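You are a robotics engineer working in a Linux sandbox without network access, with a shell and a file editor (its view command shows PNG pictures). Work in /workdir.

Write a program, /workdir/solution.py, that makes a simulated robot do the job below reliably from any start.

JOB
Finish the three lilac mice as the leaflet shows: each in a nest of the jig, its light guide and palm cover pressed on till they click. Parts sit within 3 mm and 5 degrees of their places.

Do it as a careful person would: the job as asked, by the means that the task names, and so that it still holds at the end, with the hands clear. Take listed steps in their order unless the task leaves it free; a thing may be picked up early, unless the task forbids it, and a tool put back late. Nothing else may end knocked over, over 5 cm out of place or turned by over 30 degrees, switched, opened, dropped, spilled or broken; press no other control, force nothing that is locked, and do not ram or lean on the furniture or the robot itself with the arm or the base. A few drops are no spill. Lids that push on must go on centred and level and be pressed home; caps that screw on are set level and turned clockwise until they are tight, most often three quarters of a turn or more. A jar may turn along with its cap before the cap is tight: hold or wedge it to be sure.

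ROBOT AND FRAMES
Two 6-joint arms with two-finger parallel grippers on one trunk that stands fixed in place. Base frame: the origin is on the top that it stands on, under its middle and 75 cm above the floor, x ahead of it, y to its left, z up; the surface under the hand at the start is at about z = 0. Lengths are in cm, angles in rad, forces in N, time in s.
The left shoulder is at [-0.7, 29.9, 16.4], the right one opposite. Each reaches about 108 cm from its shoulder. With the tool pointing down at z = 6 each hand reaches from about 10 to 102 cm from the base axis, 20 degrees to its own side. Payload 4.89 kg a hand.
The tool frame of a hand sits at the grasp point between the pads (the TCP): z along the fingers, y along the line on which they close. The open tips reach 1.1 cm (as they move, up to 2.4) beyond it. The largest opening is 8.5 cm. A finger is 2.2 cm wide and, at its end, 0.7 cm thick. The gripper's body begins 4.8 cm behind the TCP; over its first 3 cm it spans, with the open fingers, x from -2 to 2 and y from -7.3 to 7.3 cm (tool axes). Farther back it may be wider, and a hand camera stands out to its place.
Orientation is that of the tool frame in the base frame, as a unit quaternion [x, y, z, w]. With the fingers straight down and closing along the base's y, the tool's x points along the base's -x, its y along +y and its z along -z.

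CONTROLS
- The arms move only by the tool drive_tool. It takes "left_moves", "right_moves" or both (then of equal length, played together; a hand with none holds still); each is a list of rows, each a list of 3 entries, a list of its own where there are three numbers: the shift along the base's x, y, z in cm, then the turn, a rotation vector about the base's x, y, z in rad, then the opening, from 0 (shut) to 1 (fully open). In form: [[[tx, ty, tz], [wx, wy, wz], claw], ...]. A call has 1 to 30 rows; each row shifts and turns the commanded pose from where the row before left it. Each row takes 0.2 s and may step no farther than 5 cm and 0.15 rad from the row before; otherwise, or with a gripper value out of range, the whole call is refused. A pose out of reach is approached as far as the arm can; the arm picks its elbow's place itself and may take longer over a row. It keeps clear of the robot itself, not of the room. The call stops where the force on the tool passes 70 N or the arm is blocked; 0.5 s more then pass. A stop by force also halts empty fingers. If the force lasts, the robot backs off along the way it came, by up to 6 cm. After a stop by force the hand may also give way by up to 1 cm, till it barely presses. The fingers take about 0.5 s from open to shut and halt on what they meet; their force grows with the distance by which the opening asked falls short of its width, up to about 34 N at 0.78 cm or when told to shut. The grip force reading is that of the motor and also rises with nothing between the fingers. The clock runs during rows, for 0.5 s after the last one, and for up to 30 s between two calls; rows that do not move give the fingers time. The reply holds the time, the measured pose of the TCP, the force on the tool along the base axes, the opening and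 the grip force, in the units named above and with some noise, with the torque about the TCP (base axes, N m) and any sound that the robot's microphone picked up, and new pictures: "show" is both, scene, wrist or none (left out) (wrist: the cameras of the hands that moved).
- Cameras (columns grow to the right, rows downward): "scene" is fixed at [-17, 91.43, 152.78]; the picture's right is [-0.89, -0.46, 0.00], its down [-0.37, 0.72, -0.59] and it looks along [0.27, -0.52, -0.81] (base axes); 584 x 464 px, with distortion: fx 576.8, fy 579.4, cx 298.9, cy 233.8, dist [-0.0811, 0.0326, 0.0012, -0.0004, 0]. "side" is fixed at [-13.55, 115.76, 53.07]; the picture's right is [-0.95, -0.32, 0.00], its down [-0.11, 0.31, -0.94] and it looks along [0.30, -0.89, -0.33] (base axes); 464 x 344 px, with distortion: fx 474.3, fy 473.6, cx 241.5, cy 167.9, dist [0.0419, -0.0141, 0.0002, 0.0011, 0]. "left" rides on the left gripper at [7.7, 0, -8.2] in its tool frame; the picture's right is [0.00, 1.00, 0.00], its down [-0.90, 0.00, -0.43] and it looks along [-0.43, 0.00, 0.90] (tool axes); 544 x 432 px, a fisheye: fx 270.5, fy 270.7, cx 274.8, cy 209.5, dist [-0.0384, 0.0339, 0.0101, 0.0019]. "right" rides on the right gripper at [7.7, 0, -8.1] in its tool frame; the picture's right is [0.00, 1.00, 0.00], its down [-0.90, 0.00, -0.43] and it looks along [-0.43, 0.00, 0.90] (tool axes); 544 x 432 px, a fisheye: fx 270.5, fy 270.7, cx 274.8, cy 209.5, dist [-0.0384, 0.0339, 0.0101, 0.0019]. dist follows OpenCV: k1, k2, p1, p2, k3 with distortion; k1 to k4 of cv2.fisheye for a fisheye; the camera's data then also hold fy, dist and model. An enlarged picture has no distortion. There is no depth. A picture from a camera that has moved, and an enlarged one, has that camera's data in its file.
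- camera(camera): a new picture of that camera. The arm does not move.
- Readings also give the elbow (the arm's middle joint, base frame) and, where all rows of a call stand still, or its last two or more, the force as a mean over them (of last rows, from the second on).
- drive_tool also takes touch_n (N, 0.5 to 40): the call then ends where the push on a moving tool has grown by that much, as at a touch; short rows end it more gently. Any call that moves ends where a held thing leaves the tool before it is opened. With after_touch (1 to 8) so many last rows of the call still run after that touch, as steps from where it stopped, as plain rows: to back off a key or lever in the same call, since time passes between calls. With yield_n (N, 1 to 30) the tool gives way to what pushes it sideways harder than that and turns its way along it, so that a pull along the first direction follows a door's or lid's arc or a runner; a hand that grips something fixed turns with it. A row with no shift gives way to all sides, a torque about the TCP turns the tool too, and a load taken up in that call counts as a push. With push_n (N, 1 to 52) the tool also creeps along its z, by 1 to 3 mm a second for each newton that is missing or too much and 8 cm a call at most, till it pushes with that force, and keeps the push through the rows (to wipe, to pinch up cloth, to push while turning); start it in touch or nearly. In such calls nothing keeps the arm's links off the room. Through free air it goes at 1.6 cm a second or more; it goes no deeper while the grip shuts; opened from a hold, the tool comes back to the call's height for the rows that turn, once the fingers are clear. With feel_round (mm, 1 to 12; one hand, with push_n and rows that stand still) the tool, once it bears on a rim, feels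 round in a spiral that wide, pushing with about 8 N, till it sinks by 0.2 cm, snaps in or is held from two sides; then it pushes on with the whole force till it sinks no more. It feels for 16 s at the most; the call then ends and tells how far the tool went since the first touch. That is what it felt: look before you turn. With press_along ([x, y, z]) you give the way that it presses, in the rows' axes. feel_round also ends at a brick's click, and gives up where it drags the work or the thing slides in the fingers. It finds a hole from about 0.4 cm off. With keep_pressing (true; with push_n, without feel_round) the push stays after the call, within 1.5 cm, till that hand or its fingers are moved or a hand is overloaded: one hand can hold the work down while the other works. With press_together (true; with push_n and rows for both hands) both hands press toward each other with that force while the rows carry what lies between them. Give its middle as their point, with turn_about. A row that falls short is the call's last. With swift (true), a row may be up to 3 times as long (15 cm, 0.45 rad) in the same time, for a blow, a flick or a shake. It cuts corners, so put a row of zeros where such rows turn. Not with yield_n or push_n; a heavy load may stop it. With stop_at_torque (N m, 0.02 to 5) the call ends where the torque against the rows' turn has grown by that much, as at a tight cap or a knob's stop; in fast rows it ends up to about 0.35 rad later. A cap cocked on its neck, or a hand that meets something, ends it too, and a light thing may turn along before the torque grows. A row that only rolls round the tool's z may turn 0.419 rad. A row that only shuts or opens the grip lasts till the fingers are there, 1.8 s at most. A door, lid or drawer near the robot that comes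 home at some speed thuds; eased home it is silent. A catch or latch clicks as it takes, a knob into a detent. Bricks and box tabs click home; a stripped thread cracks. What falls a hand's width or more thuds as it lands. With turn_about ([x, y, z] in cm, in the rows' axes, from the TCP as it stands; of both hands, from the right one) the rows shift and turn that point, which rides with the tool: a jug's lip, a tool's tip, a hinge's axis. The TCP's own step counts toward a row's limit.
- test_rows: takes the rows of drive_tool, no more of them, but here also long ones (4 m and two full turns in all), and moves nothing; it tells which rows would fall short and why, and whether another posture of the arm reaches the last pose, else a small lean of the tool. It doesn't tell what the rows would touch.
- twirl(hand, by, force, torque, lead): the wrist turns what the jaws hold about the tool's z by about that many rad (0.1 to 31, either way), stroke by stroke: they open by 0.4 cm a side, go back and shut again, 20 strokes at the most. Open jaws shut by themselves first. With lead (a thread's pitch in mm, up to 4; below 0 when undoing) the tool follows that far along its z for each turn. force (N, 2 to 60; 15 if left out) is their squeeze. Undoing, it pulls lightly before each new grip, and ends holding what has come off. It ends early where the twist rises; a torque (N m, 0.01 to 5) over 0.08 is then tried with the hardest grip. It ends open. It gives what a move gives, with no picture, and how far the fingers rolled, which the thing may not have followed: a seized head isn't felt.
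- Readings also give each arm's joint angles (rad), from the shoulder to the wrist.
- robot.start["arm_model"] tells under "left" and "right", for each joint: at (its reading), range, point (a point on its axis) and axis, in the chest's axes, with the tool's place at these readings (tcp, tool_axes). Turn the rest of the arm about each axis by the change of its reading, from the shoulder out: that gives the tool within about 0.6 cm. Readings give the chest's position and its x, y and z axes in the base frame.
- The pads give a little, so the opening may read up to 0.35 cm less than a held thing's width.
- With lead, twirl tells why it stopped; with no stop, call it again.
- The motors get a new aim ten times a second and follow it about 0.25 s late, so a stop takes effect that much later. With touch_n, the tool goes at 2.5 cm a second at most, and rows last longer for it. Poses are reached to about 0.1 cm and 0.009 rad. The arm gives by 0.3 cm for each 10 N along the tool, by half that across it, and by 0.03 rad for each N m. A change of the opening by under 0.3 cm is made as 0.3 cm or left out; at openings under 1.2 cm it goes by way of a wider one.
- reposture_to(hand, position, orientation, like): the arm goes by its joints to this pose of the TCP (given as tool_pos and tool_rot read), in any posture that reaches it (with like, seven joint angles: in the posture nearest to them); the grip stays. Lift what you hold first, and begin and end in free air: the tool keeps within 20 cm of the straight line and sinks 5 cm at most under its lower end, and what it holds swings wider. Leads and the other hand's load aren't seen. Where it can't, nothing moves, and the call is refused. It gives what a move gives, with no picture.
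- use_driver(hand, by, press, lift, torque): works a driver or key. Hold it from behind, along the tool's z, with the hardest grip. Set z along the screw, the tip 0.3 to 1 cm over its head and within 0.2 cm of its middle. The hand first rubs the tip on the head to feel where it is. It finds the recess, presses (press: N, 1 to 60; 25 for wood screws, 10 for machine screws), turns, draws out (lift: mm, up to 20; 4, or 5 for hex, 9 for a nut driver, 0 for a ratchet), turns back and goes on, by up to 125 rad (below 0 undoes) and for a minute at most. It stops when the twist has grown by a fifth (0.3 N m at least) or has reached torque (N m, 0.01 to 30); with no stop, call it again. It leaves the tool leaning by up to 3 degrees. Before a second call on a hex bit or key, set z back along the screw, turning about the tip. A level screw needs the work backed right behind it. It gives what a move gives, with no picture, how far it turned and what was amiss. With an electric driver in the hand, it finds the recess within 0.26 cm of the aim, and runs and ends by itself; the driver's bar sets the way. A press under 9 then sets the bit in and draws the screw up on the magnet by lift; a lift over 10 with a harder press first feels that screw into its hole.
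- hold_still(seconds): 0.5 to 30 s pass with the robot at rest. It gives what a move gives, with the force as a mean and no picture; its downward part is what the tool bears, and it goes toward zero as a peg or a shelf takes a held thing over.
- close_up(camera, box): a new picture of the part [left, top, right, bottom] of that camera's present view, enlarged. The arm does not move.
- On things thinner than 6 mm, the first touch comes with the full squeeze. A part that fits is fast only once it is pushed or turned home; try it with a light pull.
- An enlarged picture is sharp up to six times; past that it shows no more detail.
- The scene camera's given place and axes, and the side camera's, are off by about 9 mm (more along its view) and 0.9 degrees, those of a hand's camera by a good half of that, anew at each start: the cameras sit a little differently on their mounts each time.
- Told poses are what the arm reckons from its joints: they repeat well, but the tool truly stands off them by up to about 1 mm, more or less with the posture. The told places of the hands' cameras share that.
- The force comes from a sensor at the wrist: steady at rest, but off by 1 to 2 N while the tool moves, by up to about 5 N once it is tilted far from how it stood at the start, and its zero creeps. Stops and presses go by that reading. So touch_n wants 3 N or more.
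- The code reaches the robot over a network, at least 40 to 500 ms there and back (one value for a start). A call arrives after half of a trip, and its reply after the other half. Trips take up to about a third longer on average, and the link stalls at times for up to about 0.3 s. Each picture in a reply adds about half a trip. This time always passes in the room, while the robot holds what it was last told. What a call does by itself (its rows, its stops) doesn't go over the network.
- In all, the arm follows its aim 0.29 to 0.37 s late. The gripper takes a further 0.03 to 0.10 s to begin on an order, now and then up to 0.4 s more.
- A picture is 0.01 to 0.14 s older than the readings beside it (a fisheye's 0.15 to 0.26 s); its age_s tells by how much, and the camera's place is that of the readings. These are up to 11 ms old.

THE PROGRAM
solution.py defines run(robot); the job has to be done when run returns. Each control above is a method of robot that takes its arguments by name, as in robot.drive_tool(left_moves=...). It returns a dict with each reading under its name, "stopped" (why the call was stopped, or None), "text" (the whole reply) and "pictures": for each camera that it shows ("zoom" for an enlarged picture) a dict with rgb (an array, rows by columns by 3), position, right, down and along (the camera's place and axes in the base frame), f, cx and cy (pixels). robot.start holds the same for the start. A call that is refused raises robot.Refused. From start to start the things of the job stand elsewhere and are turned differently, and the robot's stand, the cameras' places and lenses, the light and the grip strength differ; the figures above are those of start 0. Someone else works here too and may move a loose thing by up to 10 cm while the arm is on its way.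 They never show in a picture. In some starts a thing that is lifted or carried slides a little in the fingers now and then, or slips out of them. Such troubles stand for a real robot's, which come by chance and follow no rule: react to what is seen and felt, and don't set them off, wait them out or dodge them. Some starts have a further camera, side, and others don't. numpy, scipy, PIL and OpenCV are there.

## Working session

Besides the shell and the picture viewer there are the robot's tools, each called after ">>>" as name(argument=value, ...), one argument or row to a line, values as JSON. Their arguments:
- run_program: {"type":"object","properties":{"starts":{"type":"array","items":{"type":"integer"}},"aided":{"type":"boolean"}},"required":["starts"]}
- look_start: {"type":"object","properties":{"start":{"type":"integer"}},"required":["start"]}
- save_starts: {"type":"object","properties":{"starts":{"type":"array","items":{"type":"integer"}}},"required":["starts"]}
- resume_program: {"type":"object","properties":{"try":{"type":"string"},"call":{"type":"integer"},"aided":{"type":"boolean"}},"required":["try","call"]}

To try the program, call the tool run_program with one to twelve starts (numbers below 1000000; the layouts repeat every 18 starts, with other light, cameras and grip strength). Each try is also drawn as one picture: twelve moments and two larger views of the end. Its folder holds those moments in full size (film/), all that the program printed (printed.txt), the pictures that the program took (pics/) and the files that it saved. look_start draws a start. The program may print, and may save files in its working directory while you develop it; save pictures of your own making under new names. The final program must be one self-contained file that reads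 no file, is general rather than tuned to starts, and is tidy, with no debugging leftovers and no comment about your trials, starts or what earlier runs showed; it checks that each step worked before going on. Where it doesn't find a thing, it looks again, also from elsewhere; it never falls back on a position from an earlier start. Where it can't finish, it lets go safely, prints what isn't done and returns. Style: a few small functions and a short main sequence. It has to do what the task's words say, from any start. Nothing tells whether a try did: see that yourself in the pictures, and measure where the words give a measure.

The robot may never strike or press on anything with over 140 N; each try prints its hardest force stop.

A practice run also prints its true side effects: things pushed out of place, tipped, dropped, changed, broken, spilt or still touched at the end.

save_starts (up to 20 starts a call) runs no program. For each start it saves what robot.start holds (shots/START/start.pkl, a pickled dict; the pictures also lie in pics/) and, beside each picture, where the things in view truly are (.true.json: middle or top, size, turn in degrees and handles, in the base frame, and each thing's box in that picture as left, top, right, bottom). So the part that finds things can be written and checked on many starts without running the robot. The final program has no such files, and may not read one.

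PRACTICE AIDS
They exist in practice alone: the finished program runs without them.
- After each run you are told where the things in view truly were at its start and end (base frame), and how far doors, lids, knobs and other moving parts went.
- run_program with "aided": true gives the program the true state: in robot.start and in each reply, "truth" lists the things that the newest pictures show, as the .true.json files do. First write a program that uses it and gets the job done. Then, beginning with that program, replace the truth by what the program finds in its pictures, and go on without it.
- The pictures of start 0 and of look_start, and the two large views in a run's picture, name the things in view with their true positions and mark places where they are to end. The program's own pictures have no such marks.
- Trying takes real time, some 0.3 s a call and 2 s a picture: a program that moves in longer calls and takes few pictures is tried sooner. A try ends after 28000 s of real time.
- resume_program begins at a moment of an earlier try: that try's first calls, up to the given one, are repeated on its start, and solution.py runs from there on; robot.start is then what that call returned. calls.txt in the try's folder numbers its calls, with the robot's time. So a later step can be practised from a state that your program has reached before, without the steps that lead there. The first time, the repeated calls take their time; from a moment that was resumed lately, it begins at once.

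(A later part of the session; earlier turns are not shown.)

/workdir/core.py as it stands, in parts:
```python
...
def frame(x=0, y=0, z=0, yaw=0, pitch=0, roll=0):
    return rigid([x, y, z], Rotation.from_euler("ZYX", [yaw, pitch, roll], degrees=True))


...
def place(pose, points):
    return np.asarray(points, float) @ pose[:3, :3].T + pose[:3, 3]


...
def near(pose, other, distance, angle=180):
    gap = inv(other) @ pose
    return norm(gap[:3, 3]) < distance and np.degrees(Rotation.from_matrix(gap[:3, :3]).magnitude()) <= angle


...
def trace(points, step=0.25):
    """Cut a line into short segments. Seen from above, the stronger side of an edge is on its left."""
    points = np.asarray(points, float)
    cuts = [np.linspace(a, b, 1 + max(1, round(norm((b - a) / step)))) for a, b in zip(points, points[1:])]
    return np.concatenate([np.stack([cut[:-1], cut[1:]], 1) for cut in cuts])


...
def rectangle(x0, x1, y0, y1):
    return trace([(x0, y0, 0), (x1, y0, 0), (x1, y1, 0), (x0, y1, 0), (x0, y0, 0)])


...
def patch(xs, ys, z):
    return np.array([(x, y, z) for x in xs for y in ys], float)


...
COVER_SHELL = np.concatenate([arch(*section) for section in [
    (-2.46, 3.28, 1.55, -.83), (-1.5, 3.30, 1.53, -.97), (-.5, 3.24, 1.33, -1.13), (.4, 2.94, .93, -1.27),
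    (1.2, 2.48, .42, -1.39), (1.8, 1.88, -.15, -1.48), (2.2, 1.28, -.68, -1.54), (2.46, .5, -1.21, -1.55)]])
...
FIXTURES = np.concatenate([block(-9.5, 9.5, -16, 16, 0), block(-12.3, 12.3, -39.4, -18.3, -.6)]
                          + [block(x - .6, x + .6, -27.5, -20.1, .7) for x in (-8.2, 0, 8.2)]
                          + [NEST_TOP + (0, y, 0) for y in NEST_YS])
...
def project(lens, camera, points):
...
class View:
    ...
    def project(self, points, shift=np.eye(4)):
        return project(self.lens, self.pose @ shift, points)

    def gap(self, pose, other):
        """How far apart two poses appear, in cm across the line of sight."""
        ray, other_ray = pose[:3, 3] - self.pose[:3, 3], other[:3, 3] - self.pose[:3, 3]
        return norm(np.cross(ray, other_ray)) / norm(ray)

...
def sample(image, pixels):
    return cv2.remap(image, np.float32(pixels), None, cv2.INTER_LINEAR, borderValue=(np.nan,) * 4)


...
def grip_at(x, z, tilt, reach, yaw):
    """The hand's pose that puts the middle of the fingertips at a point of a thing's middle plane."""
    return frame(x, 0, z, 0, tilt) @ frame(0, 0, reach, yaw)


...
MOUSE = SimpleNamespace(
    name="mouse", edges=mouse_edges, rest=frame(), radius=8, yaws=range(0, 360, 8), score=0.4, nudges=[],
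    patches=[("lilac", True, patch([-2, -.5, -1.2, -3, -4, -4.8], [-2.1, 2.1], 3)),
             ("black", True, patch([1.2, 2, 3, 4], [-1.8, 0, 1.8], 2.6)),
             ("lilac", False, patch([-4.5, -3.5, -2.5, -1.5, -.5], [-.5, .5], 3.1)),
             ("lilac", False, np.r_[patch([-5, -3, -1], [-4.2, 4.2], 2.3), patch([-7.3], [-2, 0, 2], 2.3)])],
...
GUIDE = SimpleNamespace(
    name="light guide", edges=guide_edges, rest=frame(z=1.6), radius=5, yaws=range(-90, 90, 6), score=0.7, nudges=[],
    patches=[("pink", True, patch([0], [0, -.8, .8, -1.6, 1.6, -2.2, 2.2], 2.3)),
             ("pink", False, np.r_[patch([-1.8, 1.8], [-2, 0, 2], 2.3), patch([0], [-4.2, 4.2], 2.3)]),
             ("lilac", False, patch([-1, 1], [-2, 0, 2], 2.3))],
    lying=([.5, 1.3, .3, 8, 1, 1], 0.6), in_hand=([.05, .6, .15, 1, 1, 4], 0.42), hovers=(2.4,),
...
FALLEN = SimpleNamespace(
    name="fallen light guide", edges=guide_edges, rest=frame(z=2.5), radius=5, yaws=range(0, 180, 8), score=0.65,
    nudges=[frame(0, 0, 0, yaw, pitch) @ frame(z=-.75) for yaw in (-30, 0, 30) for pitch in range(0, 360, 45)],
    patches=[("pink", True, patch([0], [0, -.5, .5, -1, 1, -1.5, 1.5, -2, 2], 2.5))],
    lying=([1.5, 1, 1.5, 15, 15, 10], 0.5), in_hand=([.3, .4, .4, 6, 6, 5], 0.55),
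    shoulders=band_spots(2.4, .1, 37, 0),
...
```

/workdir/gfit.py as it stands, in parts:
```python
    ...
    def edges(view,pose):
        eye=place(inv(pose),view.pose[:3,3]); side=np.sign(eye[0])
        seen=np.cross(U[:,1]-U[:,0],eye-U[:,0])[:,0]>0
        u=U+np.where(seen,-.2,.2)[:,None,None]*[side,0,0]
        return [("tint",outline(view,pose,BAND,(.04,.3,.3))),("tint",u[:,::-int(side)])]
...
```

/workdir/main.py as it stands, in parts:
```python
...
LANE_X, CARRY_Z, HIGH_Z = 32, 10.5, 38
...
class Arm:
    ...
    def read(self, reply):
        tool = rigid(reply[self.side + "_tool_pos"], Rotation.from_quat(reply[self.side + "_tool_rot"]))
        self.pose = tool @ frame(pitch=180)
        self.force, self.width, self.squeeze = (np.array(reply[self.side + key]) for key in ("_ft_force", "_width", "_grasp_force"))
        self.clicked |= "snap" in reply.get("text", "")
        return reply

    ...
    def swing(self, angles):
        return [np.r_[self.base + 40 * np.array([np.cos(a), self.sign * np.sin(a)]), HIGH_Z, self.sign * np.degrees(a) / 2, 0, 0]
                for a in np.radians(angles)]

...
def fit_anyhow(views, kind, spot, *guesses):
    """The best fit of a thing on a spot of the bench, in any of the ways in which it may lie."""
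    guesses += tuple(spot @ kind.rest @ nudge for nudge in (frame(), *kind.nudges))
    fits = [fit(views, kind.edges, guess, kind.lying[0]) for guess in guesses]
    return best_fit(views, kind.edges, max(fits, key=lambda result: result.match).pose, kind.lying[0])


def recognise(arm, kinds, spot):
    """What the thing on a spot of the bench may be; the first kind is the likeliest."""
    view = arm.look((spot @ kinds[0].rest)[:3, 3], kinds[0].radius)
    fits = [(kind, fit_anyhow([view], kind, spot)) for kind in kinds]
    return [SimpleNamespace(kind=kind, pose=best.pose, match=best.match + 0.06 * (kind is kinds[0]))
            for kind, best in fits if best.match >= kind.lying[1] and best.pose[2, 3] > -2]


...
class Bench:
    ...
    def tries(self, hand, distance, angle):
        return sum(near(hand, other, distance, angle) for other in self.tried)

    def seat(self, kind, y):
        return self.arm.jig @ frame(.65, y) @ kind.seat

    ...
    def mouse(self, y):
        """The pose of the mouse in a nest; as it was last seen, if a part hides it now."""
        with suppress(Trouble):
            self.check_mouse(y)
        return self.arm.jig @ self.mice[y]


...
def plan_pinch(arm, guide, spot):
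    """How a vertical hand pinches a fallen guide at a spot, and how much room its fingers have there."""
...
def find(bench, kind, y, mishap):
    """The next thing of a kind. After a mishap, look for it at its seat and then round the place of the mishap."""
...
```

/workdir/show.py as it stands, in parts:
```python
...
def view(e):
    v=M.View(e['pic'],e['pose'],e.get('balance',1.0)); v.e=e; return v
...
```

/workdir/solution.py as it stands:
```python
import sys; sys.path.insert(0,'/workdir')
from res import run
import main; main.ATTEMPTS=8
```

```bash
cd /workdir && cat steps.py
```

```text
# ---------------------------------------------------------------- finding things

SURVEY_YS, ATTEMPTS = range(-36, 63, 14), 16
PLATE_COLOUR = np.array([133, 140, 146])


def measure(arm, kind, guess, limits=None):
    """The pose of a thing near a guess, from a close-up."""
    slack, least_match = limits or kind.lying
    best = best_fit([arm.look(guess[:3, 3], kind.radius)], kind.edges, guess, slack)
    if best.match < least_match:
        raise Trouble(f"the {kind.name} is not where it was expected")
    return best.pose


def fit_anyhow(views, kind, spot, *guesses):
    """The best fit of a thing on a spot of the bench, in any of the ways in which it may lie."""
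    guesses += tuple(spot @ kind.rest @ nudge for nudge in (frame(), *kind.nudges))
    fits = [fit(views, kind.edges, guess, kind.lying[0]) for guess in guesses]
    return best_fit(views, kind.edges, max(fits, key=lambda result: result.match).pose, kind.lying[0])


def recognise(arm, kinds, spot):
    """What the thing on a spot of the bench may be; the first kind is the likeliest."""
    view = arm.look((spot @ kinds[0].rest)[:3, 3], kinds[0].radius)
    fits = [(kind, fit_anyhow([view], kind, spot)) for kind in kinds]
    return [SimpleNamespace(kind=kind, pose=best.pose, match=best.match + 0.06 * (kind is kinds[0]))
            for kind, best in fits if best.match >= kind.lying[1] and best.pose[2, 3] > -2]


def inspect(bench, kind, guess):
    """The pose of a dropped thing, as seen from three sides: a mouse may hide part of it."""
    outlooks, views = [frame(*guess[:2, 3], 15, yaw) for yaw in (-70, 0, 70)], []
    if not bench.arm.reaches(*outlooks):
        bench.swap()
    for outlook in outlooks:
        bench.arm.move(outlook)
        views.append(bench.arm.look(guess[:3, 3], kind.radius))
    best = best_fit(views, kind.edges, guess, kind.lying[0])
    if best.match < 0.7:
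        best = fit_anyhow(views, kind, frame(*guess[:2, 3], 0, np.degrees(np.arctan2(-guess[0, 1], guess[1, 1]))), best.pose)
    if best.match < 0.45:
        raise Trouble(f"the {kind.name} is not where it was expected")
    return best.pose


def seated(arm, kind, seat):
    pose = measure(arm, kind, seat)
    if not near(pose, seat, *kind.play):
        raise Trouble(f"the {kind.name} lies askew")
    return pose


def survey(arm, kinds, centre, fitted):
    """What shows round a point from the arm's present place, the nearest first, leaving out what is already fitted."""
    view = arm.look(np.array([min(centre[0] + 8, LANE_X), arm.pose[1, 3], 0]), 22) if GUIDE in kinds else arm.look()
    for kind, seat in fitted:
        view.blank_out(place(seat, kind.blot))
    spots = [spot for kind in kinds if kind.yaws for spot in search(view, kind, centre, 60)]
    for spot in sorted(spots, key=lambda spot: norm(spot[:2, 3] - centre))[:8]:
        finds = [find for find in recognise(arm, kinds, spot) if all(view.gap(find.pose, seat) > 1 for _, seat in fitted)]
        yield from sorted(finds, key=lambda find: -find.match)


def locate(arm, kinds, centre, fitted=()):
    """The kind and pose of a loose thing near a point, looking from one place after another till it is plain to see."""
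    arm.grip(8.5)
    doubtful = []
    for y in sorted(SURVEY_YS, key=lambda y: abs(y - centre[1])):
        outlook = frame(LANE_X, y, HIGH_Z, 0, 12)
        if (not doubtful or abs(y - centre[1]) < 25) and arm.reaches(outlook):
            arm.move(outlook)
            for find in survey(arm, kinds, centre, fitted):
                if find.match > 0.8:
                    return find.kind, find.pose
                doubtful.append(find)
    if not doubtful:
        raise Trouble(f"no {kinds[0].name} was found")
    find = max(doubtful, key=lambda find: find.match)
    return find.kind, find.pose


def calibrate(arm, jig):
    """Fit the camera's mount and colours, and the jig's pose as this arm reckons it, to pictures of the empty jig."""
    views, state, jig = [], (), frame(*jig[:2, 3], 0, numbers(jig)[3]) @ JIG.rest
    for y, height, yaw, pitch in [(0, 16, 0, 25), (0, 16, 0, -10), (-10, 5, 0, 0), (10, 5, 0, 0), (0, 5, 90, 0), (0, 5, -90, 0)]:
        mark = jig @ frame(-2.8, y)
        outlook = mark @ frame(0, 0, 0, yaw, pitch) @ frame(z=height)
        if arm.reaches(outlook):
            arm.move(outlook)
            views.append(arm.look(mark[:3, 3], 13 if height > 10 else 3))
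            result = fit(views, jig_edges, jig, [1, 1, .15, 3, .2, .2] + [.6] * 6, state, reach=1.2)
            state = result.state
    if len(views) < 4 or result.match < 0.3:
        raise Trouble("the jig's marks could not be measured")
    arm.jig, arm.mount = result.pose, arm.mount @ result.shift
    plate = place(arm.jig, patch(range(-6, 7, 2), range(-12, 13, 2), 0))[None]
    colour = np.nanmedian(np.hstack([sample(view.rgb, view.project(plate, result.shift)) for view in views[:2]]), axis=(0, 1))
    arm.balance = arm.balance * PLATE_COLOUR / colour


class Bench:
    """The two arms, of which one works while the other is parked."""

    def __init__(self, robot):
        self.arm, self.spare = Arm(robot, "right"), Arm(robot, "left")
        self.vacated, self.mice, self.tried, self.done = {}, {}, [], []

    def swap(self):
        self.arm.park()
        self.arm, self.spare = self.spare, self.arm
        self.arm.unpark()

    def set_up(self):
        self.arm.rise(HIGH_Z)
        self.spare.park()
        _, jig = locate(self.arm, [JIG], np.array([LANE_X, 6]))
        calibrate(self.arm, jig)
        self.swap()
        calibrate(self.arm, self.spare.jig)

    def clear_up(self):
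        if not self.spare.parked:
            let_go(self.spare)
            self.spare.park()
        let_go(self.arm)

    def tries(self, hand, distance, angle):
        return sum(near(hand, other, distance, angle) for other in self.tried)

    def seat(self, kind, y):
        return self.arm.jig @ frame(.65, y) @ kind.seat

    def locate(self, kinds, centre):
        fitted = [(kind, self.seat(kind, y)) for kind, y in self.done if (kind is GUIDE) == (GUIDE in kinds)]
        return locate(self.arm, kinds, centre, fitted + [(LEAFLET, self.arm.jig @ frame(30))] * (MOUSE not in kinds))

    def check_mouse(self, y):
        self.mice[y] = inv(self.arm.jig) @ seated(self.arm, MOUSE, self.seat(MOUSE, y))

    def mouse(self, y):
        """The pose of the mouse in a nest; as it was last seen, if a part hides it now."""
        with suppress(Trouble):
            self.check_mouse(y)
        return self.arm.jig @ self.mice[y]


# ---------------------------------------------------------------- picking up and setting down

def choose_grip(bench, tiers, pose, goals):
    """The first grip with which the working arm, or else the other, reaches both a thing and one of its goals."""
    for tier in tiers:
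        for swap in (False, True):
            if swap:
                bench.swap()
            for grip in tier:
                for goal in sorted(goals, key=lambda goal: (goal @ grip)[0, 2]):
                    if bench.arm.reaches(pose @ grip @ frame(z=7), pose @ grip, goal @ grip):
                        return grip, goal
    raise OutOfReach("no grip is within reach")


def ranked(bench, tiers, pose):
    """The grips that come from above: first those not yet tried, and those with the camera away from the leaflet."""
    def drawbacks(grip):
        return bench.tries(pose @ grip, 0.6, 8), place(pose @ grip, [-8, 0, 0])[0] > pose[0, 3] + 3

    return [sorted((grip for grip in tier if (pose @ grip)[2, 2] > 0.7), key=drawbacks) for tier in tiers]


def feel_height(arm, guide, grip):
    """Correct a guide's height by touching its top, of which the fingers may take only 4 mm."""
    contact = guide @ grip @ frame(z=.43)
    arm.grip(0)
    arm.move(contact @ frame(z=1))
    if not arm.touches(contact @ frame(z=-.6), 3, 0.1):
        raise Trouble("the light guide is not where it was expected")
    guide = guide @ frame(z=(inv(contact) @ arm.pose)[2, 3])
    arm.move(arm.pose @ frame(z=1))
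    arm.grip(GUIDE.open)
    return guide


def close_on(arm, kind, put_back_at):
    arm.grip(kind.shut)
    if not arm.holds(kind):
        raise Trouble(f"the {kind.name} was not gripped")
    arm.put_back_at, arm.clicked = put_back_at, False


def pick_up(bench, kind, pose, grip):
    """Look at a thing from close by, grip it and lift it; returns its pose in the hand."""
    arm = bench.arm
    bench.tried.append(pose @ grip)
    arm.grip(kind.open)
    arm.move(pose @ grip @ frame(z=7))
    pose = measure(arm, kind, pose)
    if kind is GUIDE:
        pose = feel_height(arm, pose, grip)
    else:
        arm.move(pose @ grip @ frame(z=4))
    blocked = arm.touches(pose @ grip, 6)
    if not near(arm.pose @ inv(grip), measure(arm, kind, pose), 0.7):
        raise Trouble(f"the {kind.name} is not between the fingers")
    if not blocked:
        arm.settle(pose @ grip)
    close_on(arm, kind, arm.pose)
    arm.rise(CARRY_Z)
    return inv(grip)


def check_hold(arm, kind, held):
    """The pose of a thing in the hand, which changes when it slides."""
    if not arm.holds(kind):
        raise Trouble(f"the {kind.name} has slipped out")
    return inv(arm.pose) @ measure(arm, kind, arm.pose @ held, kind.in_hand)


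def hover(arm, kind, held, goal):
    """Bring a held thing to just over its goal; returns its pose in the hand."""
    arm.move(frame(z=5.5) @ goal @ inv(held))
    for height in kind.hovers:
        arm.touches(frame(z=height) @ goal @ inv(held), 8, 0.5)
        held = check_hold(arm, kind, held)
    return held


def release(arm, opening):
    arm.grip(opening)
    arm.put_back_at = None
    arm.move(arm.pose @ frame(z=5))


def set_down(arm, kind, held, goal):
    arm.settle(frame(z=1.2) @ goal @ inv(held))
    arm.touches(frame(z=-.3) @ goal @ inv(held), 5)
    release(arm, min(kind.open, 7.8))


def let_go(arm):
    """Put back what the hand still holds, and draw it clear."""
    arm.shift(STILL)
    holding = arm.squeeze > 1.5 and arm.width > 0.15
    if holding and arm.put_back_at is not None:
        with suppress(Trouble):
            arm.rise(CARRY_Z)
            arm.move(frame(z=CARRY_Z - arm.put_back_at[2, 3]) @ arm.put_back_at)
            arm.touches(arm.put_back_at, 4)
    with suppress(Trouble):
        release(arm, arm.width + 1.0 * holding)
    with suppress(Trouble):
        arm.rise(CARRY_Z)


def shift(bench, kind, tiers, pose, spots):
    """Move a thing to one of some spots; returns that spot."""
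    grip, spot = choose_grip(bench, tiers, pose, spots)
    held = pick_up(bench, kind, pose, grip)
    set_down(bench.arm, kind, hover(bench.arm, kind, held, spot), spot)
    return spot


def fetch(bench, kind, pose, goal):
    """Pick a thing up. One that lies too awkwardly to go straight to its goal is first shifted to a vacated place."""
    spot = bench.vacated.setdefault(kind.name, pose)
    try:
        grip, _ = choose_grip(bench, ranked(bench, kind.grips, pose), pose, [goal])
    except OutOfReach:
        pose = shift(bench, kind, ranked(bench, kind.steep, pose), pose, [spot, turned(spot, 180)])
        grip, _ = choose_grip(bench, ranked(bench, kind.grips, pose), pose, [goal])
    return pick_up(bench, kind, pose, grip)


# ---------------------------------------------------------------- rescuing what has slipped out

def lift_out(arm, gap):
    """Take a cover from a gap between the mice, whichever way up it is."""
    arm.grip(8.5)
    arm.move(gap @ frame(0, 0, 10, 90))
    arm.touches(gap @ frame(0, 0, 3.3, 90), 4)
    for opening in np.arange(6.6, 2, -.4):
        arm.grip(opening)
        if arm.squeeze > 4:
            break
    arm.put_back_at = CLEARING @ frame(z=2.4)
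    raise Trouble("the palm cover has to be set down first")


def turn_over(bench, kind, pose):
    """Tip a thing back onto its foot, to the left of the jig. While other mice lie there, a mouse is only put aside."""
    spot, upright = frame(40, bench.arm.jig[1, 3] + 38, 0, 45), np.degrees(np.arctan2(pose[2, 0], pose[2, 2]))
    rest, grip, landings = max(kind.ways, key=lambda way: way[0][2, :3] @ pose[2, :3])
    if len(bench.done) < 2 and MOUSE.name in bench.vacated:
        spot, landings = bench.vacated[MOUSE.name], []
    if not near(pose, spot @ rest, 2.5, 20):
        grips = [waist_grips(kind, np.add(upright, tilts)) for tilts in ([0], [20, -20, 35, -35])]
        pose = shift(bench, kind, ranked(bench, grips, pose), pose, [spot @ rest])
    bench.vacated.pop(MOUSE.name, None)
    if landings:
        if bench.arm.side != "left":
            bench.swap()
        shift(bench, kind, [[grip]], pose, [spot @ landing for landing in landings])
    return spot[:2, 3]


def floor_under(arm, foot, opening):
    """How low the fingertips of a vertical hand can get at a place."""
    along, across, height = place(inv(foot) @ arm.jig, FIXTURES).T
    return np.max((height - 2.2 * (np.abs(across) - opening / 2 - .7).clip(0))[np.abs(along) < 1.3], initial=0)


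def plan_pinch(arm, guide, spot):
    """How a vertical hand pinches a fallen guide at a spot, and how much room its fingers have there."""
    x, y, _, yaw = numbers(guide @ spot)[:4]
    along, across, height = place(inv(frame(x, y, 0, yaw)) @ guide, GUIDE_BODY).T
    between = (np.abs(along) < 1.3) & (np.abs(across) < 1.5)
    low, high, level = across[between].min(), across[between].max(), height[between].mean()
    foot, opening = frame(x, y, 0, yaw) @ frame(y=(low + high) / 2), max(1.3, high - low + .6)
    floor = floor_under(arm, foot, opening)
    hemmed_in = level < min(floor + .05, 2.5)
    room = min(level - floor_under(arm, foot, .2), 0) - .4 if hemmed_in else min(level + .2 - floor, .5)
    return SimpleNamespace(foot=foot, level=level, opening=opening, room=room, hemmed_in=hemmed_in,
                           hand=foot @ frame(z=max(floor, level - .4) + 2.3), at_shoulder=any(spot is s for s in FALLEN.shoulders))


def choose_pinch(bench, guide):
    """The spot of a fallen guide that has the most room round it; a shoulder if that will do."""
    def merit(pinch):
        at_leaflet = place(inv(bench.arm.jig) @ pinch.hand, [(-10, 0, 0), (0, 7, 0), (0, -7, 0)])[:, 0].max() > 14
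        return pinch.room + .2 * pinch.at_shoulder - .1 * pinch.opening - .2 * bench.tries(pinch.hand, 1, 180) - at_leaflet

    pinches = sorted((plan_pinch(bench.arm, guide, spot) for spot in FALLEN.shoulders + FALLEN.spots), key=merit, reverse=True)
    hand, _ = choose_grip(bench, [[pinch.hand for pinch in pinches[:6]]], frame(), [frame()])
    return next(pinch for pinch in pinches if pinch.hand is hand)


def slide_out(arm, pinch):
    """Lay the shut fingertips on a fallen guide and slide it away from what hems it in."""
    offsets = np.array([(pinch.foot[:3, 3] - point)[:2] for point in place(arm.jig, FIXTURES) if point[2] > pinch.level])
    away = (offsets / (1 + norm(offsets, axis=1, keepdims=True) ** 4)).sum(0)
    arm.grip(0)
    arm.move(pinch.foot @ frame(z=pinch.level + 3.6))
    arm.touches(pinch.foot @ frame(z=pinch.level + 2.2), 3, 0.1)
    arm.drive([[STILL, STILL, 0]] * 5 + [[[*0.2 * away / norm(away), 0], STILL, 0]] * 12, push_n=7, yield_n=12)


def pinch_up(bench, guide):
    """Lift a fallen guide by its edges; returns its pose in the hand."""
    guide = guide if guide[2, 0] > 0 else guide @ frame(yaw=180)
    pinch, arm = choose_pinch(bench, guide), bench.arm
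    arm.grip(pinch.opening)
    arm.move(frame(z=5) @ pinch.hand)
    bench.tried.append(pinch.hand)
    if pinch.hemmed_in:
        slide_out(arm, pinch)
        raise Trouble("the light guide had to be slid out first")
    arm.settle(frame(z=1.5) @ pinch.hand)
    arm.touches(frame(z=-.2) @ pinch.hand, 4, 0.15)
    if arm.pose[2, 3] > pinch.hand[2, 3] + .3:
        raise Trouble("the fingers find no room beside the light guide")
    held = inv(arm.pose) @ guide
    close_on(arm, FALLEN, CLEARING @ frame(z=2.2))
    if arm.touches(frame(z=2) @ arm.pose, 10):
        arm.put_back_at = None
        raise Trouble("the light guide is caught")
    arm.rise(CARRY_Z)
    if not pinch.at_shoulder or held[2, 0] < 0.95:
        raise Trouble("the light guide has to be set down first")
    return check_hold(arm, FALLEN, held)


def hand_over(bench, held):
    """Pass a guide that is held by its shoulder to the other hand, which takes it by its faces."""
    giver, taker = bench.arm, bench.spare
    giver.move(frame(30, 0, 17, 90 * giver.sign, -45) @ inv(held))
    guide = giver.pose @ check_hold(giver, FALLEN, held)
    grip = max(GUIDE.grips[0], key=lambda grip: (guide @ grip)[0, 0])
    taker.unpark()
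    taker.move(guide @ grip @ frame(z=7))
    taker.settle(feel_height(taker, guide, grip) @ grip)
    close_on(taker, GUIDE, giver.put_back_at)
    release(giver, FALLEN.open)
    bench.swap()
    return inv(grip)


# ---------------------------------------------------------------- putting together

def lay_guide(bench, y, held):
    """Bring the guide up against the wall of its groove, and lower it along that till a finger rests on the wall."""
    arm = bench.arm
    for _ in range(5):
        mouse = bench.mouse(y)
        goal, forward = mouse @ frame(z=.8) @ GUIDE.seat @ inv(held), -mouse[:3, 0]
        arm.settle(frame(*-.25 * forward) @ goal)
        free = arm.force
        for _ in range(10):
            arm.shift(0.08 * forward)
            if (free - arm.force) @ forward > 1.3 and (goal - arm.pose)[:3, 3] @ forward < .08:
                break
        rests = arm.touches(frame(z=-1) @ arm.pose, 5)
        if not arm.holds(GUIDE):
            break
        if rests and arm.pose[2, 3] < mouse[2, 3] + 6.4:
            return release(arm, 1.0)
    raise Trouble("the light guide does not go into its groove")


def lay_cover(bench, y, held):
    """Lower the cover just behind the guide."""
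    arm, goal = bench.arm, bench.mouse(y) @ frame(.07) @ COVER.seat @ inv(held)
    arm.settle(frame(z=1.2) @ goal)
    arm.touches(frame(z=.1) @ goal, 4, 0.15)
    arm.settle(frame(z=arm.pose[2, 3] - goal[2, 3]) @ goal)
    release(arm, 7.5)


def press_home(arm, kind, mouse):
    """Press on a part with shut fingers, harder and harder, till it clicks."""
    yaw = 0 if kind is COVER else 90 * np.sign(numbers(inv(mouse) @ arm.pose)[3])
    contact = mouse @ frame(*kind.button, yaw) @ frame(z=2.4)
    arm.grip(0)
    arm.move(frame(z=3) @ contact)
    arm.settle(frame(z=.6) @ contact)
    free = arm.force[2]
    for _ in range(14):
        if arm.clicked or arm.force[2] - free > 48:
            break
        arm.shift([0, 0, -.25])
    arm.shift([0, 0, 4])
    if not arm.clicked:
        raise Trouble(f"the {kind.name} did not click")


def lay(bench, kind, held, y):
    """Put a held mouse into a nest, or a held part onto the mouse in that nest."""
    held = hover(bench.arm, kind, held, bench.seat(kind, y))
    if kind is GUIDE:
        lay_guide(bench, y, held)
    elif kind is COVER:
        lay_cover(bench, y, held)
    else:
        set_down(bench.arm, kind, held, bench.seat(kind, y))


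def secure(bench, kind, y):
    if kind is MOUSE:
        return bench.check_mouse(y)
    mouse = bench.mouse(y)
    seated(bench.arm, kind, mouse @ kind.seat)
    press_home(bench.arm, kind, mouse)
    bench.mouse(y)


def find(bench, kind, y, mishap):
    """The next thing of a kind. After a mishap, look for it at its seat and then round the place of the mishap."""
    arm, seat = bench.arm, bench.seat(kind, y)
    if mishap is None:
        return bench.locate([kind], arm.jig[:2, 3] + kind.supply)
    if norm(mishap - seat[:2, 3]) < 8:
        with suppress(Trouble):
            arm.grip(8.5)
            arm.move(seat @ kind.grips[0][0] @ frame(z=7))
            return kind, measure(arm, kind, seat)
    found, pose = bench.locate([kind] + kind.dropped, mishap)
    if found is MOUSE and bench.tries(pose @ MOUSE.grips[0][0], 1.5, 180) % 3 == 2:
        return HEMMED_IN, pose
    if found is kind:
        return kind, pose
    for gap in (arm.jig @ frame((inv(arm.jig) @ pose)[0, 3], y) for y in (-5, 5)):
        if found is TIPPED and near(gap, arm.jig, 9) and norm((pose - gap)[:2, 3]) < 2.5:
            lift_out(arm, gap)
    pose = inspect(bench, found, pose)
    return (kind if pose[2, 2] > 0.95 and pose[2, 3] < 3 else found), pose


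def install(bench, kind, y):
    mishap = None
    for _ in range(ATTEMPTS):
        try:
            found, pose = find(bench, kind, y, mishap)
            if found is TIPPED or found is OVERTURNED:
                found, pose = bench.locate([kind], turn_over(bench, found, pose))
            if found is FALLEN:
                lay(bench, kind, hand_over(bench, pinch_up(bench, pose)), y)
            elif not (kind is GUIDE and near(pose, bench.seat(kind, y), 1) and near(pose, bench.mouse(y) @ kind.seat, *kind.play)):
                lay(bench, found, fetch(bench, found, pose, bench.seat(kind, y)), y)
            secure(bench, kind, y)
            return bench.done.append((kind, y))
        except Trouble as trouble:
            print(f"Trying again: {trouble}.")
            bench.clear_up()
            mishap = bench.arm.pose[:2, 3]
    raise Trouble(f"the {kind.name} could not be fitted")


def run(robot):
    bench, to_do = Bench(robot), [(kind, y) for kind in (MOUSE, GUIDE, COVER) for y in NEST_YS]
    try:
        bench.set_up()
        while to_do:
            install(bench, *to_do[0])
            to_do.pop(0)
    except (Trouble, robot.Refused) as trouble:
        print(f"Stopped: {trouble}. Not done:", ", ".join(f"{kind.name} {NEST_YS.index(y) + 1}" for kind, y in to_do))
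    with suppress(Trouble, robot.Refused):
        bench.clear_up()
        bench.arm.rise(HIGH_Z)
```

```bash
cd /workdir && for f in core.py arm.py steps.py; do awk -v f=$f 'length>120{print f":"NR": "$0}' $f; done
```

```text
core.py:73:     corners = cloud[cv2.convexHull(np.float32(view.project(place(pose, cloud))), clockwise=True, returnPoints=False)[:, 0]]
core.py:74:     return np.concatenate([trace(pair, step) for pair in zip(corners, np.roll(corners, -1, 0)) if norm(pair[0] - pair[1]) < 1.6])
core.py:95: MOUSE_FEET = np.concatenate([rectangle(4.09, 4.92, 1.5, -1.5), rectangle(-5.16, -4.34, 1.9, .48), rectangle(-5.16, -4.34, -.48, -1.9)])
core.py:203:     """Shift a pose (six slacks), and the camera's mount (six more), till the model's edges lie on the pictures' edges."""
core.py:301:     return [frame(0, y * side, z, 0, 90) @ frame(yaw=(90 - slope) * side + twist) for side in (1, -1) for twist in twists]
core.py:317:              ("grey", True, patch([-8.5, 8.5], range(-14, 15, 4), 1)), ("grey", False, patch([-11, 11], range(-14, 15, 4), 1))],
core.py:331:     vars(MOUSE), grips=[[grip_at(3.1, 1.5, 0, 2.1, 0)]], steep=[[grip_at(3.1, 1.5, 0, 2.1, 180)]], open=5, width=(4, 5.4)))
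core.py:335:     patches=[("spot", True, patch([4.6, -4.6], [-.9, .9], 4)), ("black", True, patch([-3.4, -1, 0, 1, 3.4], [-1.3, 0, 1.3], 4)),
core.py:338:     ways=[(frame(0, 0, 3.8, 0, -7, 180), grip_at(2, 1.2, 115, 1.75, 180), [frame(0, 0, 5.4, yaw, -60) for yaw in (0, 45)])])
core.py:366:     open=7.5, shut=5.75, width=(5.6, 6.8), supply=(8, -33), seat=frame(3.88, 0, 2.43), play=(.4, 4), button=(3.5, 0, 3.95),
core.py:370:     nudges=[frame(0, 0, z, yaw, pitch) for yaw in range(0, 360, 45) for z, pitch in [(-.8, 156), (.7, -90), (1, -45), (1, 30)]],
arm.py:33:         self.force, self.width, self.squeeze = (np.array(reply[self.side + key]) for key in ("_ft_force", "_width", "_grasp_force"))
arm.py:123:         return [np.r_[self.base + 40 * np.array([np.cos(a), self.sign * np.sin(a)]), HIGH_Z, self.sign * np.degrees(a) / 2, 0, 0]
steps.py:43:         best = fit_anyhow(views, kind, frame(*guess[:2, 3], 0, np.degrees(np.arctan2(-guess[0, 1], guess[1, 1]))), best.pose)
steps.py:63:         finds = [find for find in recognise(arm, kinds, spot) if all(view.gap(find.pose, seat) > 1 for _, seat in fitted)]
steps.py:88:     for y, height, yaw, pitch in [(0, 16, 0, 25), (0, 16, 0, -10), (-10, 5, 0, 0), (10, 5, 0, 0), (0, 5, 90, 0), (0, 5, -90, 0)]:
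steps.py:100:     colour = np.nanmedian(np.hstack([sample(view.rgb, view.project(plate, result.shift)) for view in views[:2]]), axis=(0, 1))
steps.py:325:                            hand=foot @ frame(z=max(floor, level - .4) + 2.3), at_shoulder=any(spot is s for s in FALLEN.shoulders))
steps.py:332:         return pinch.room + .2 * pinch.at_shoulder - .1 * pinch.opening - .2 * bench.tries(pinch.hand, 1, 180) - at_leaflet
steps.py:334:     pinches = sorted((plan_pinch(bench.arm, guide, spot) for spot in FALLEN.shoulders + FALLEN.spots), key=merit, reverse=True)
steps.py:341:     offsets = np.array([(pinch.foot[:3, 3] - point)[:2] for point in place(arm.jig, FIXTURES) if point[2] > pinch.level])
steps.py:488:             elif not (kind is GUIDE and near(pose, bench.seat(kind, y), 1) and near(pose, bench.mouse(y) @ kind.seat, *kind.play)):
```

```bash
cd /workdir && cat > /tmp/wrap.py <<'EOF'
def sub(f, a, b):
    s = open(f).read()
    assert s.count(a) == 1, (f, a, s.count(a))
    open(f, 'w').write(s.replace(a, b))

sub('core.py', '''    corners = cloud[cv2.convexHull(np.float32(view.project(place(pose, cloud))), clockwise=True, returnPoints=False)[:, 0]]
    return np.concatenate([trace(pair, step) for pair in zip(corners, np.roll(corners, -1, 0)) if norm(pair[0] - pair[1]) < 1.6])
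''', '''    pixels = np.float32(view.project(place(pose, cloud)))
    corners = cloud[cv2.convexHull(pixels, clockwise=True, returnPoints=False)[:, 0]]
    sides = zip(corners, np.roll(corners, -1, 0))
    return np.concatenate([trace(side, step) for side in sides if norm(side[0] - side[1]) < 1.6])
''')
sub('core.py', '''MOUSE_FEET = np.concatenate([rectangle(4.09, 4.92, 1.5, -1.5), rectangle(-5.16, -4.34, 1.9, .48), rectangle(-5.16, -4.34, -.48, -1.9)])
''', '''MOUSE_FEET = np.concatenate([rectangle(4.09, 4.92, 1.5, -1.5), rectangle(-5.16, -4.34, 1.9, .48),
                             rectangle(-5.16, -4.34, -.48, -1.9)])
''')
sub('core.py', '''"""Shift a pose (six slacks), and the camera's mount (six more), till the model's edges lie on the pictures' edges."""''',
 '''"""Shift a pose (six slacks), and the camera's mount (six more), till the model's edges lie on the pictured ones."""''')
sub('core.py', '''    return [frame(0, y * side, z, 0, 90) @ frame(yaw=(90 - slope) * side + twist) for side in (1, -1) for twist in twists]
''', '''    return [frame(0, y * side, z, 0, 90) @ frame(yaw=(90 - slope) * side + twist)
            for side in (1, -1) for twist in twists]
''')
sub('core.py', '''             ("grey", True, patch([-8.5, 8.5], range(-14, 15, 4), 1)), ("grey", False, patch([-11, 11], range(-14, 15, 4), 1))],
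''', '''             ("grey", True, patch([-8.5, 8.5], range(-14, 15, 4), 1)),
             ("grey", False, patch([-11, 11], range(-14, 15, 4), 1))],
''')
sub('core.py', '''    vars(MOUSE), grips=[[grip_at(3.1, 1.5, 0, 2.1, 0)]], steep=[[grip_at(3.1, 1.5, 0, 2.1, 180)]], open=5, width=(4, 5.4)))
''', '''    vars(MOUSE), grips=[[grip_at(3.1, 1.5, 0, 2.1, 0)]], steep=[[grip_at(3.1, 1.5, 0, 2.1, 180)]],
    open=5, width=(4, 5.4)))
''')
sub('core.py', '''    patches=[("spot", True, patch([4.6, -4.6], [-.9, .9], 4)), ("black", True, patch([-3.4, -1, 0, 1, 3.4], [-1.3, 0, 1.3], 4)),
''', '''    patches=[("spot", True, patch([4.6, -4.6], [-.9, .9], 4)),
             ("black", True, patch([-3.4, -1, 0, 1, 3.4], [-1.3, 0, 1.3], 4)),
''')
sub('core.py', '''    ways=[(frame(0, 0, 3.8, 0, -7, 180), grip_at(2, 1.2, 115, 1.75, 180), [frame(0, 0, 5.4, yaw, -60) for yaw in (0, 45)])])
''', '''    ways=[(frame(0, 0, 3.8, 0, -7, 180), grip_at(2, 1.2, 115, 1.75, 180),
           [frame(0, 0, 5.4, yaw, -60) for yaw in (0, 45)])])
''')
sub('core.py', '''    open=7.5, shut=5.75, width=(5.6, 6.8), supply=(8, -33), seat=frame(3.88, 0, 2.43), play=(.4, 4), button=(3.5, 0, 3.95),
    blot=COVER_SHELL * 1.05)
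''', '''    open=7.5, shut=5.75, width=(5.6, 6.8), supply=(8, -33), seat=frame(3.88, 0, 2.43), play=(.4, 4),
    button=(3.5, 0, 3.95), blot=COVER_SHELL * 1.05)
''')
sub('core.py', '''    nudges=[frame(0, 0, z, yaw, pitch) for yaw in range(0, 360, 45) for z, pitch in [(-.8, 156), (.7, -90), (1, -45), (1, 30)]],
''', '''    nudges=[frame(0, 0, z, yaw, pitch)
            for yaw in range(0, 360, 45) for z, pitch in [(-.8, 156), (.7, -90), (1, -45), (1, 30)]],
''')
sub('arm.py', '''        self.force, self.width, self.squeeze = (np.array(reply[self.side + key]) for key in ("_ft_force", "_width", "_grasp_force"))
''', '''        self.force, self.width, self.squeeze = (
            np.array(reply[self.side + key]) for key in ("_ft_force", "_width", "_grasp_force"))
''')
sub('arm.py', '''        return [np.r_[self.base + 40 * np.array([np.cos(a), self.sign * np.sin(a)]), HIGH_Z, self.sign * np.degrees(a) / 2, 0, 0]
                for a in np.radians(angles)]
''', '''        return [np.r_[self.base + place(frame(yaw=self.sign * angle), [40, 0, 0])[:2], HIGH_Z, self.sign * angle / 2, 0, 0]
                for angle in angles]
'''.replace('''        return [np.r_[self.base + place(frame(yaw=self.sign * angle), [40, 0, 0])[:2], HIGH_Z, self.sign * angle / 2, 0, 0]
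                for angle in angles]
''', '''        return [np.r_[place(frame(*self.base, HIGH_Z, angle), [40, 0, 0]), angle / 2, 0, 0]
                for angle in np.multiply(self.sign, angles)]
'''))
sub('steps.py', '''        best = fit_anyhow(views, kind, frame(*guess[:2, 3], 0, np.degrees(np.arctan2(-guess[0, 1], guess[1, 1]))), best.pose)
''', '''        spot = frame(*guess[:2, 3], 0, np.degrees(np.arctan2(-guess[0, 1], guess[1, 1])))
        best = fit_anyhow(views, kind, spot, best.pose)
''')
sub('steps.py', '''        finds = [find for find in recognise(arm, kinds, spot) if all(view.gap(find.pose, seat) > 1 for _, seat in fitted)]
''', '''        finds = [find for find in recognise(arm, kinds, spot)
                 if all(view.gap(find.pose, seat) > 1 for _, seat in fitted)]
''')
sub('steps.py', '''    for y, height, yaw, pitch in [(0, 16, 0, 25), (0, 16, 0, -10), (-10, 5, 0, 0), (10, 5, 0, 0), (0, 5, 90, 0), (0, 5, -90, 0)]:
''', '''    for y, height, yaw, pitch in MARK_VIEWS:
''')
sub('steps.py', '''PLATE_COLOUR = ''', '''MARK_VIEWS = [(0, 16, 0, 25), (0, 16, 0, -10), (-10, 5, 0, 0), (10, 5, 0, 0), (0, 5, 90, 0), (0, 5, -90, 0)]
PLATE_COLOUR = ''')
sub('steps.py', '''    colour = np.nanmedian(np.hstack([sample(view.rgb, view.project(plate, result.shift)) for view in views[:2]]), axis=(0, 1))
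    arm.balance = arm.balance * PLATE_COLOUR / colour
''', '''    colours = np.hstack([sample(view.rgb, view.project(plate, result.shift)) for view in views[:2]])
    arm.balance = arm.balance * PLATE_COLOUR / np.nanmedian(colours, axis=(0, 1))
''')
sub('steps.py', '''                           hand=foot @ frame(z=max(floor, level - .4) + 2.3), at_shoulder=any(spot is s for s in FALLEN.shoulders))
''', '''                           hand=foot @ frame(z=max(floor, level - .4) + 2.3),
                           at_shoulder=any(spot is shoulder for shoulder in FALLEN.shoulders))
''')
sub('steps.py', '''        return pinch.room + .2 * pinch.at_shoulder - .1 * pinch.opening - .2 * bench.tries(pinch.hand, 1, 180) - at_leaflet
''', '''        tries = bench.tries(pinch.hand, 1, 180)
        return pinch.room + .2 * pinch.at_shoulder - .1 * pinch.opening - .2 * tries - at_leaflet
''')
sub('steps.py', '''    pinches = sorted((plan_pinch(bench.arm, guide, spot) for spot in FALLEN.shoulders + FALLEN.spots), key=merit, reverse=True)
''', '''    pinches = [plan_pinch(bench.arm, guide, spot) for spot in FALLEN.shoulders + FALLEN.spots]
    pinches.sort(key=merit, reverse=True)
''')
sub('steps.py', '''    offsets = np.array([(pinch.foot[:3, 3] - point)[:2] for point in place(arm.jig, FIXTURES) if point[2] > pinch.level])
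''', '''    fixtures = place(arm.jig, FIXTURES)
    offsets = (pinch.foot[:3, 3] - fixtures[fixtures[:, 2] > pinch.level])[:, :2]
''')
sub('steps.py', '''            elif not (kind is GUIDE and near(pose, bench.seat(kind, y), 1) and near(pose, bench.mouse(y) @ kind.seat, *kind.play)):
''', '''            elif not (kind is GUIDE and in_groove(bench, pose, y)):
''')
sub('steps.py', '''def install(bench, kind, y):
''', '''def in_groove(bench, guide, y):
    return near(guide, bench.seat(GUIDE, y), 1) and near(guide, bench.mouse(y) @ GUIDE.seat, *GUIDE.play)


def install(bench, kind, y):
''')
EOF
python3 /tmp/wrap.py && cat core.py arm.py steps.py > main.py && awk 'length>120{print NR": "length}' main.py; python3 - <<'EOF'
import sys; sys.path.insert(0,'/workdir'); sys.path.insert(0,'/workdir/keep')
import numpy as np, main, main_058 as old
from types import SimpleNamespace as S
for sign in (1,-1):
    a=S(base=np.array([-.7,29.9*sign]),sign=sign)
    print(np.abs(np.array(main.Arm.swing(a,[0,40,80,120]))-np.array(old.Arm.swing(a,[0,40,80,120]))).max())
EOF
python3 -m pyflakes main.py 2>&1 | head; wc -l main.py; cp main.py solution.py; cp main.py keep/main_060.py
```

```text
1.4210854715202004e-14
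1.4210854715202004e-14
python3.13: No module named pyflakes
1060 main.py
```

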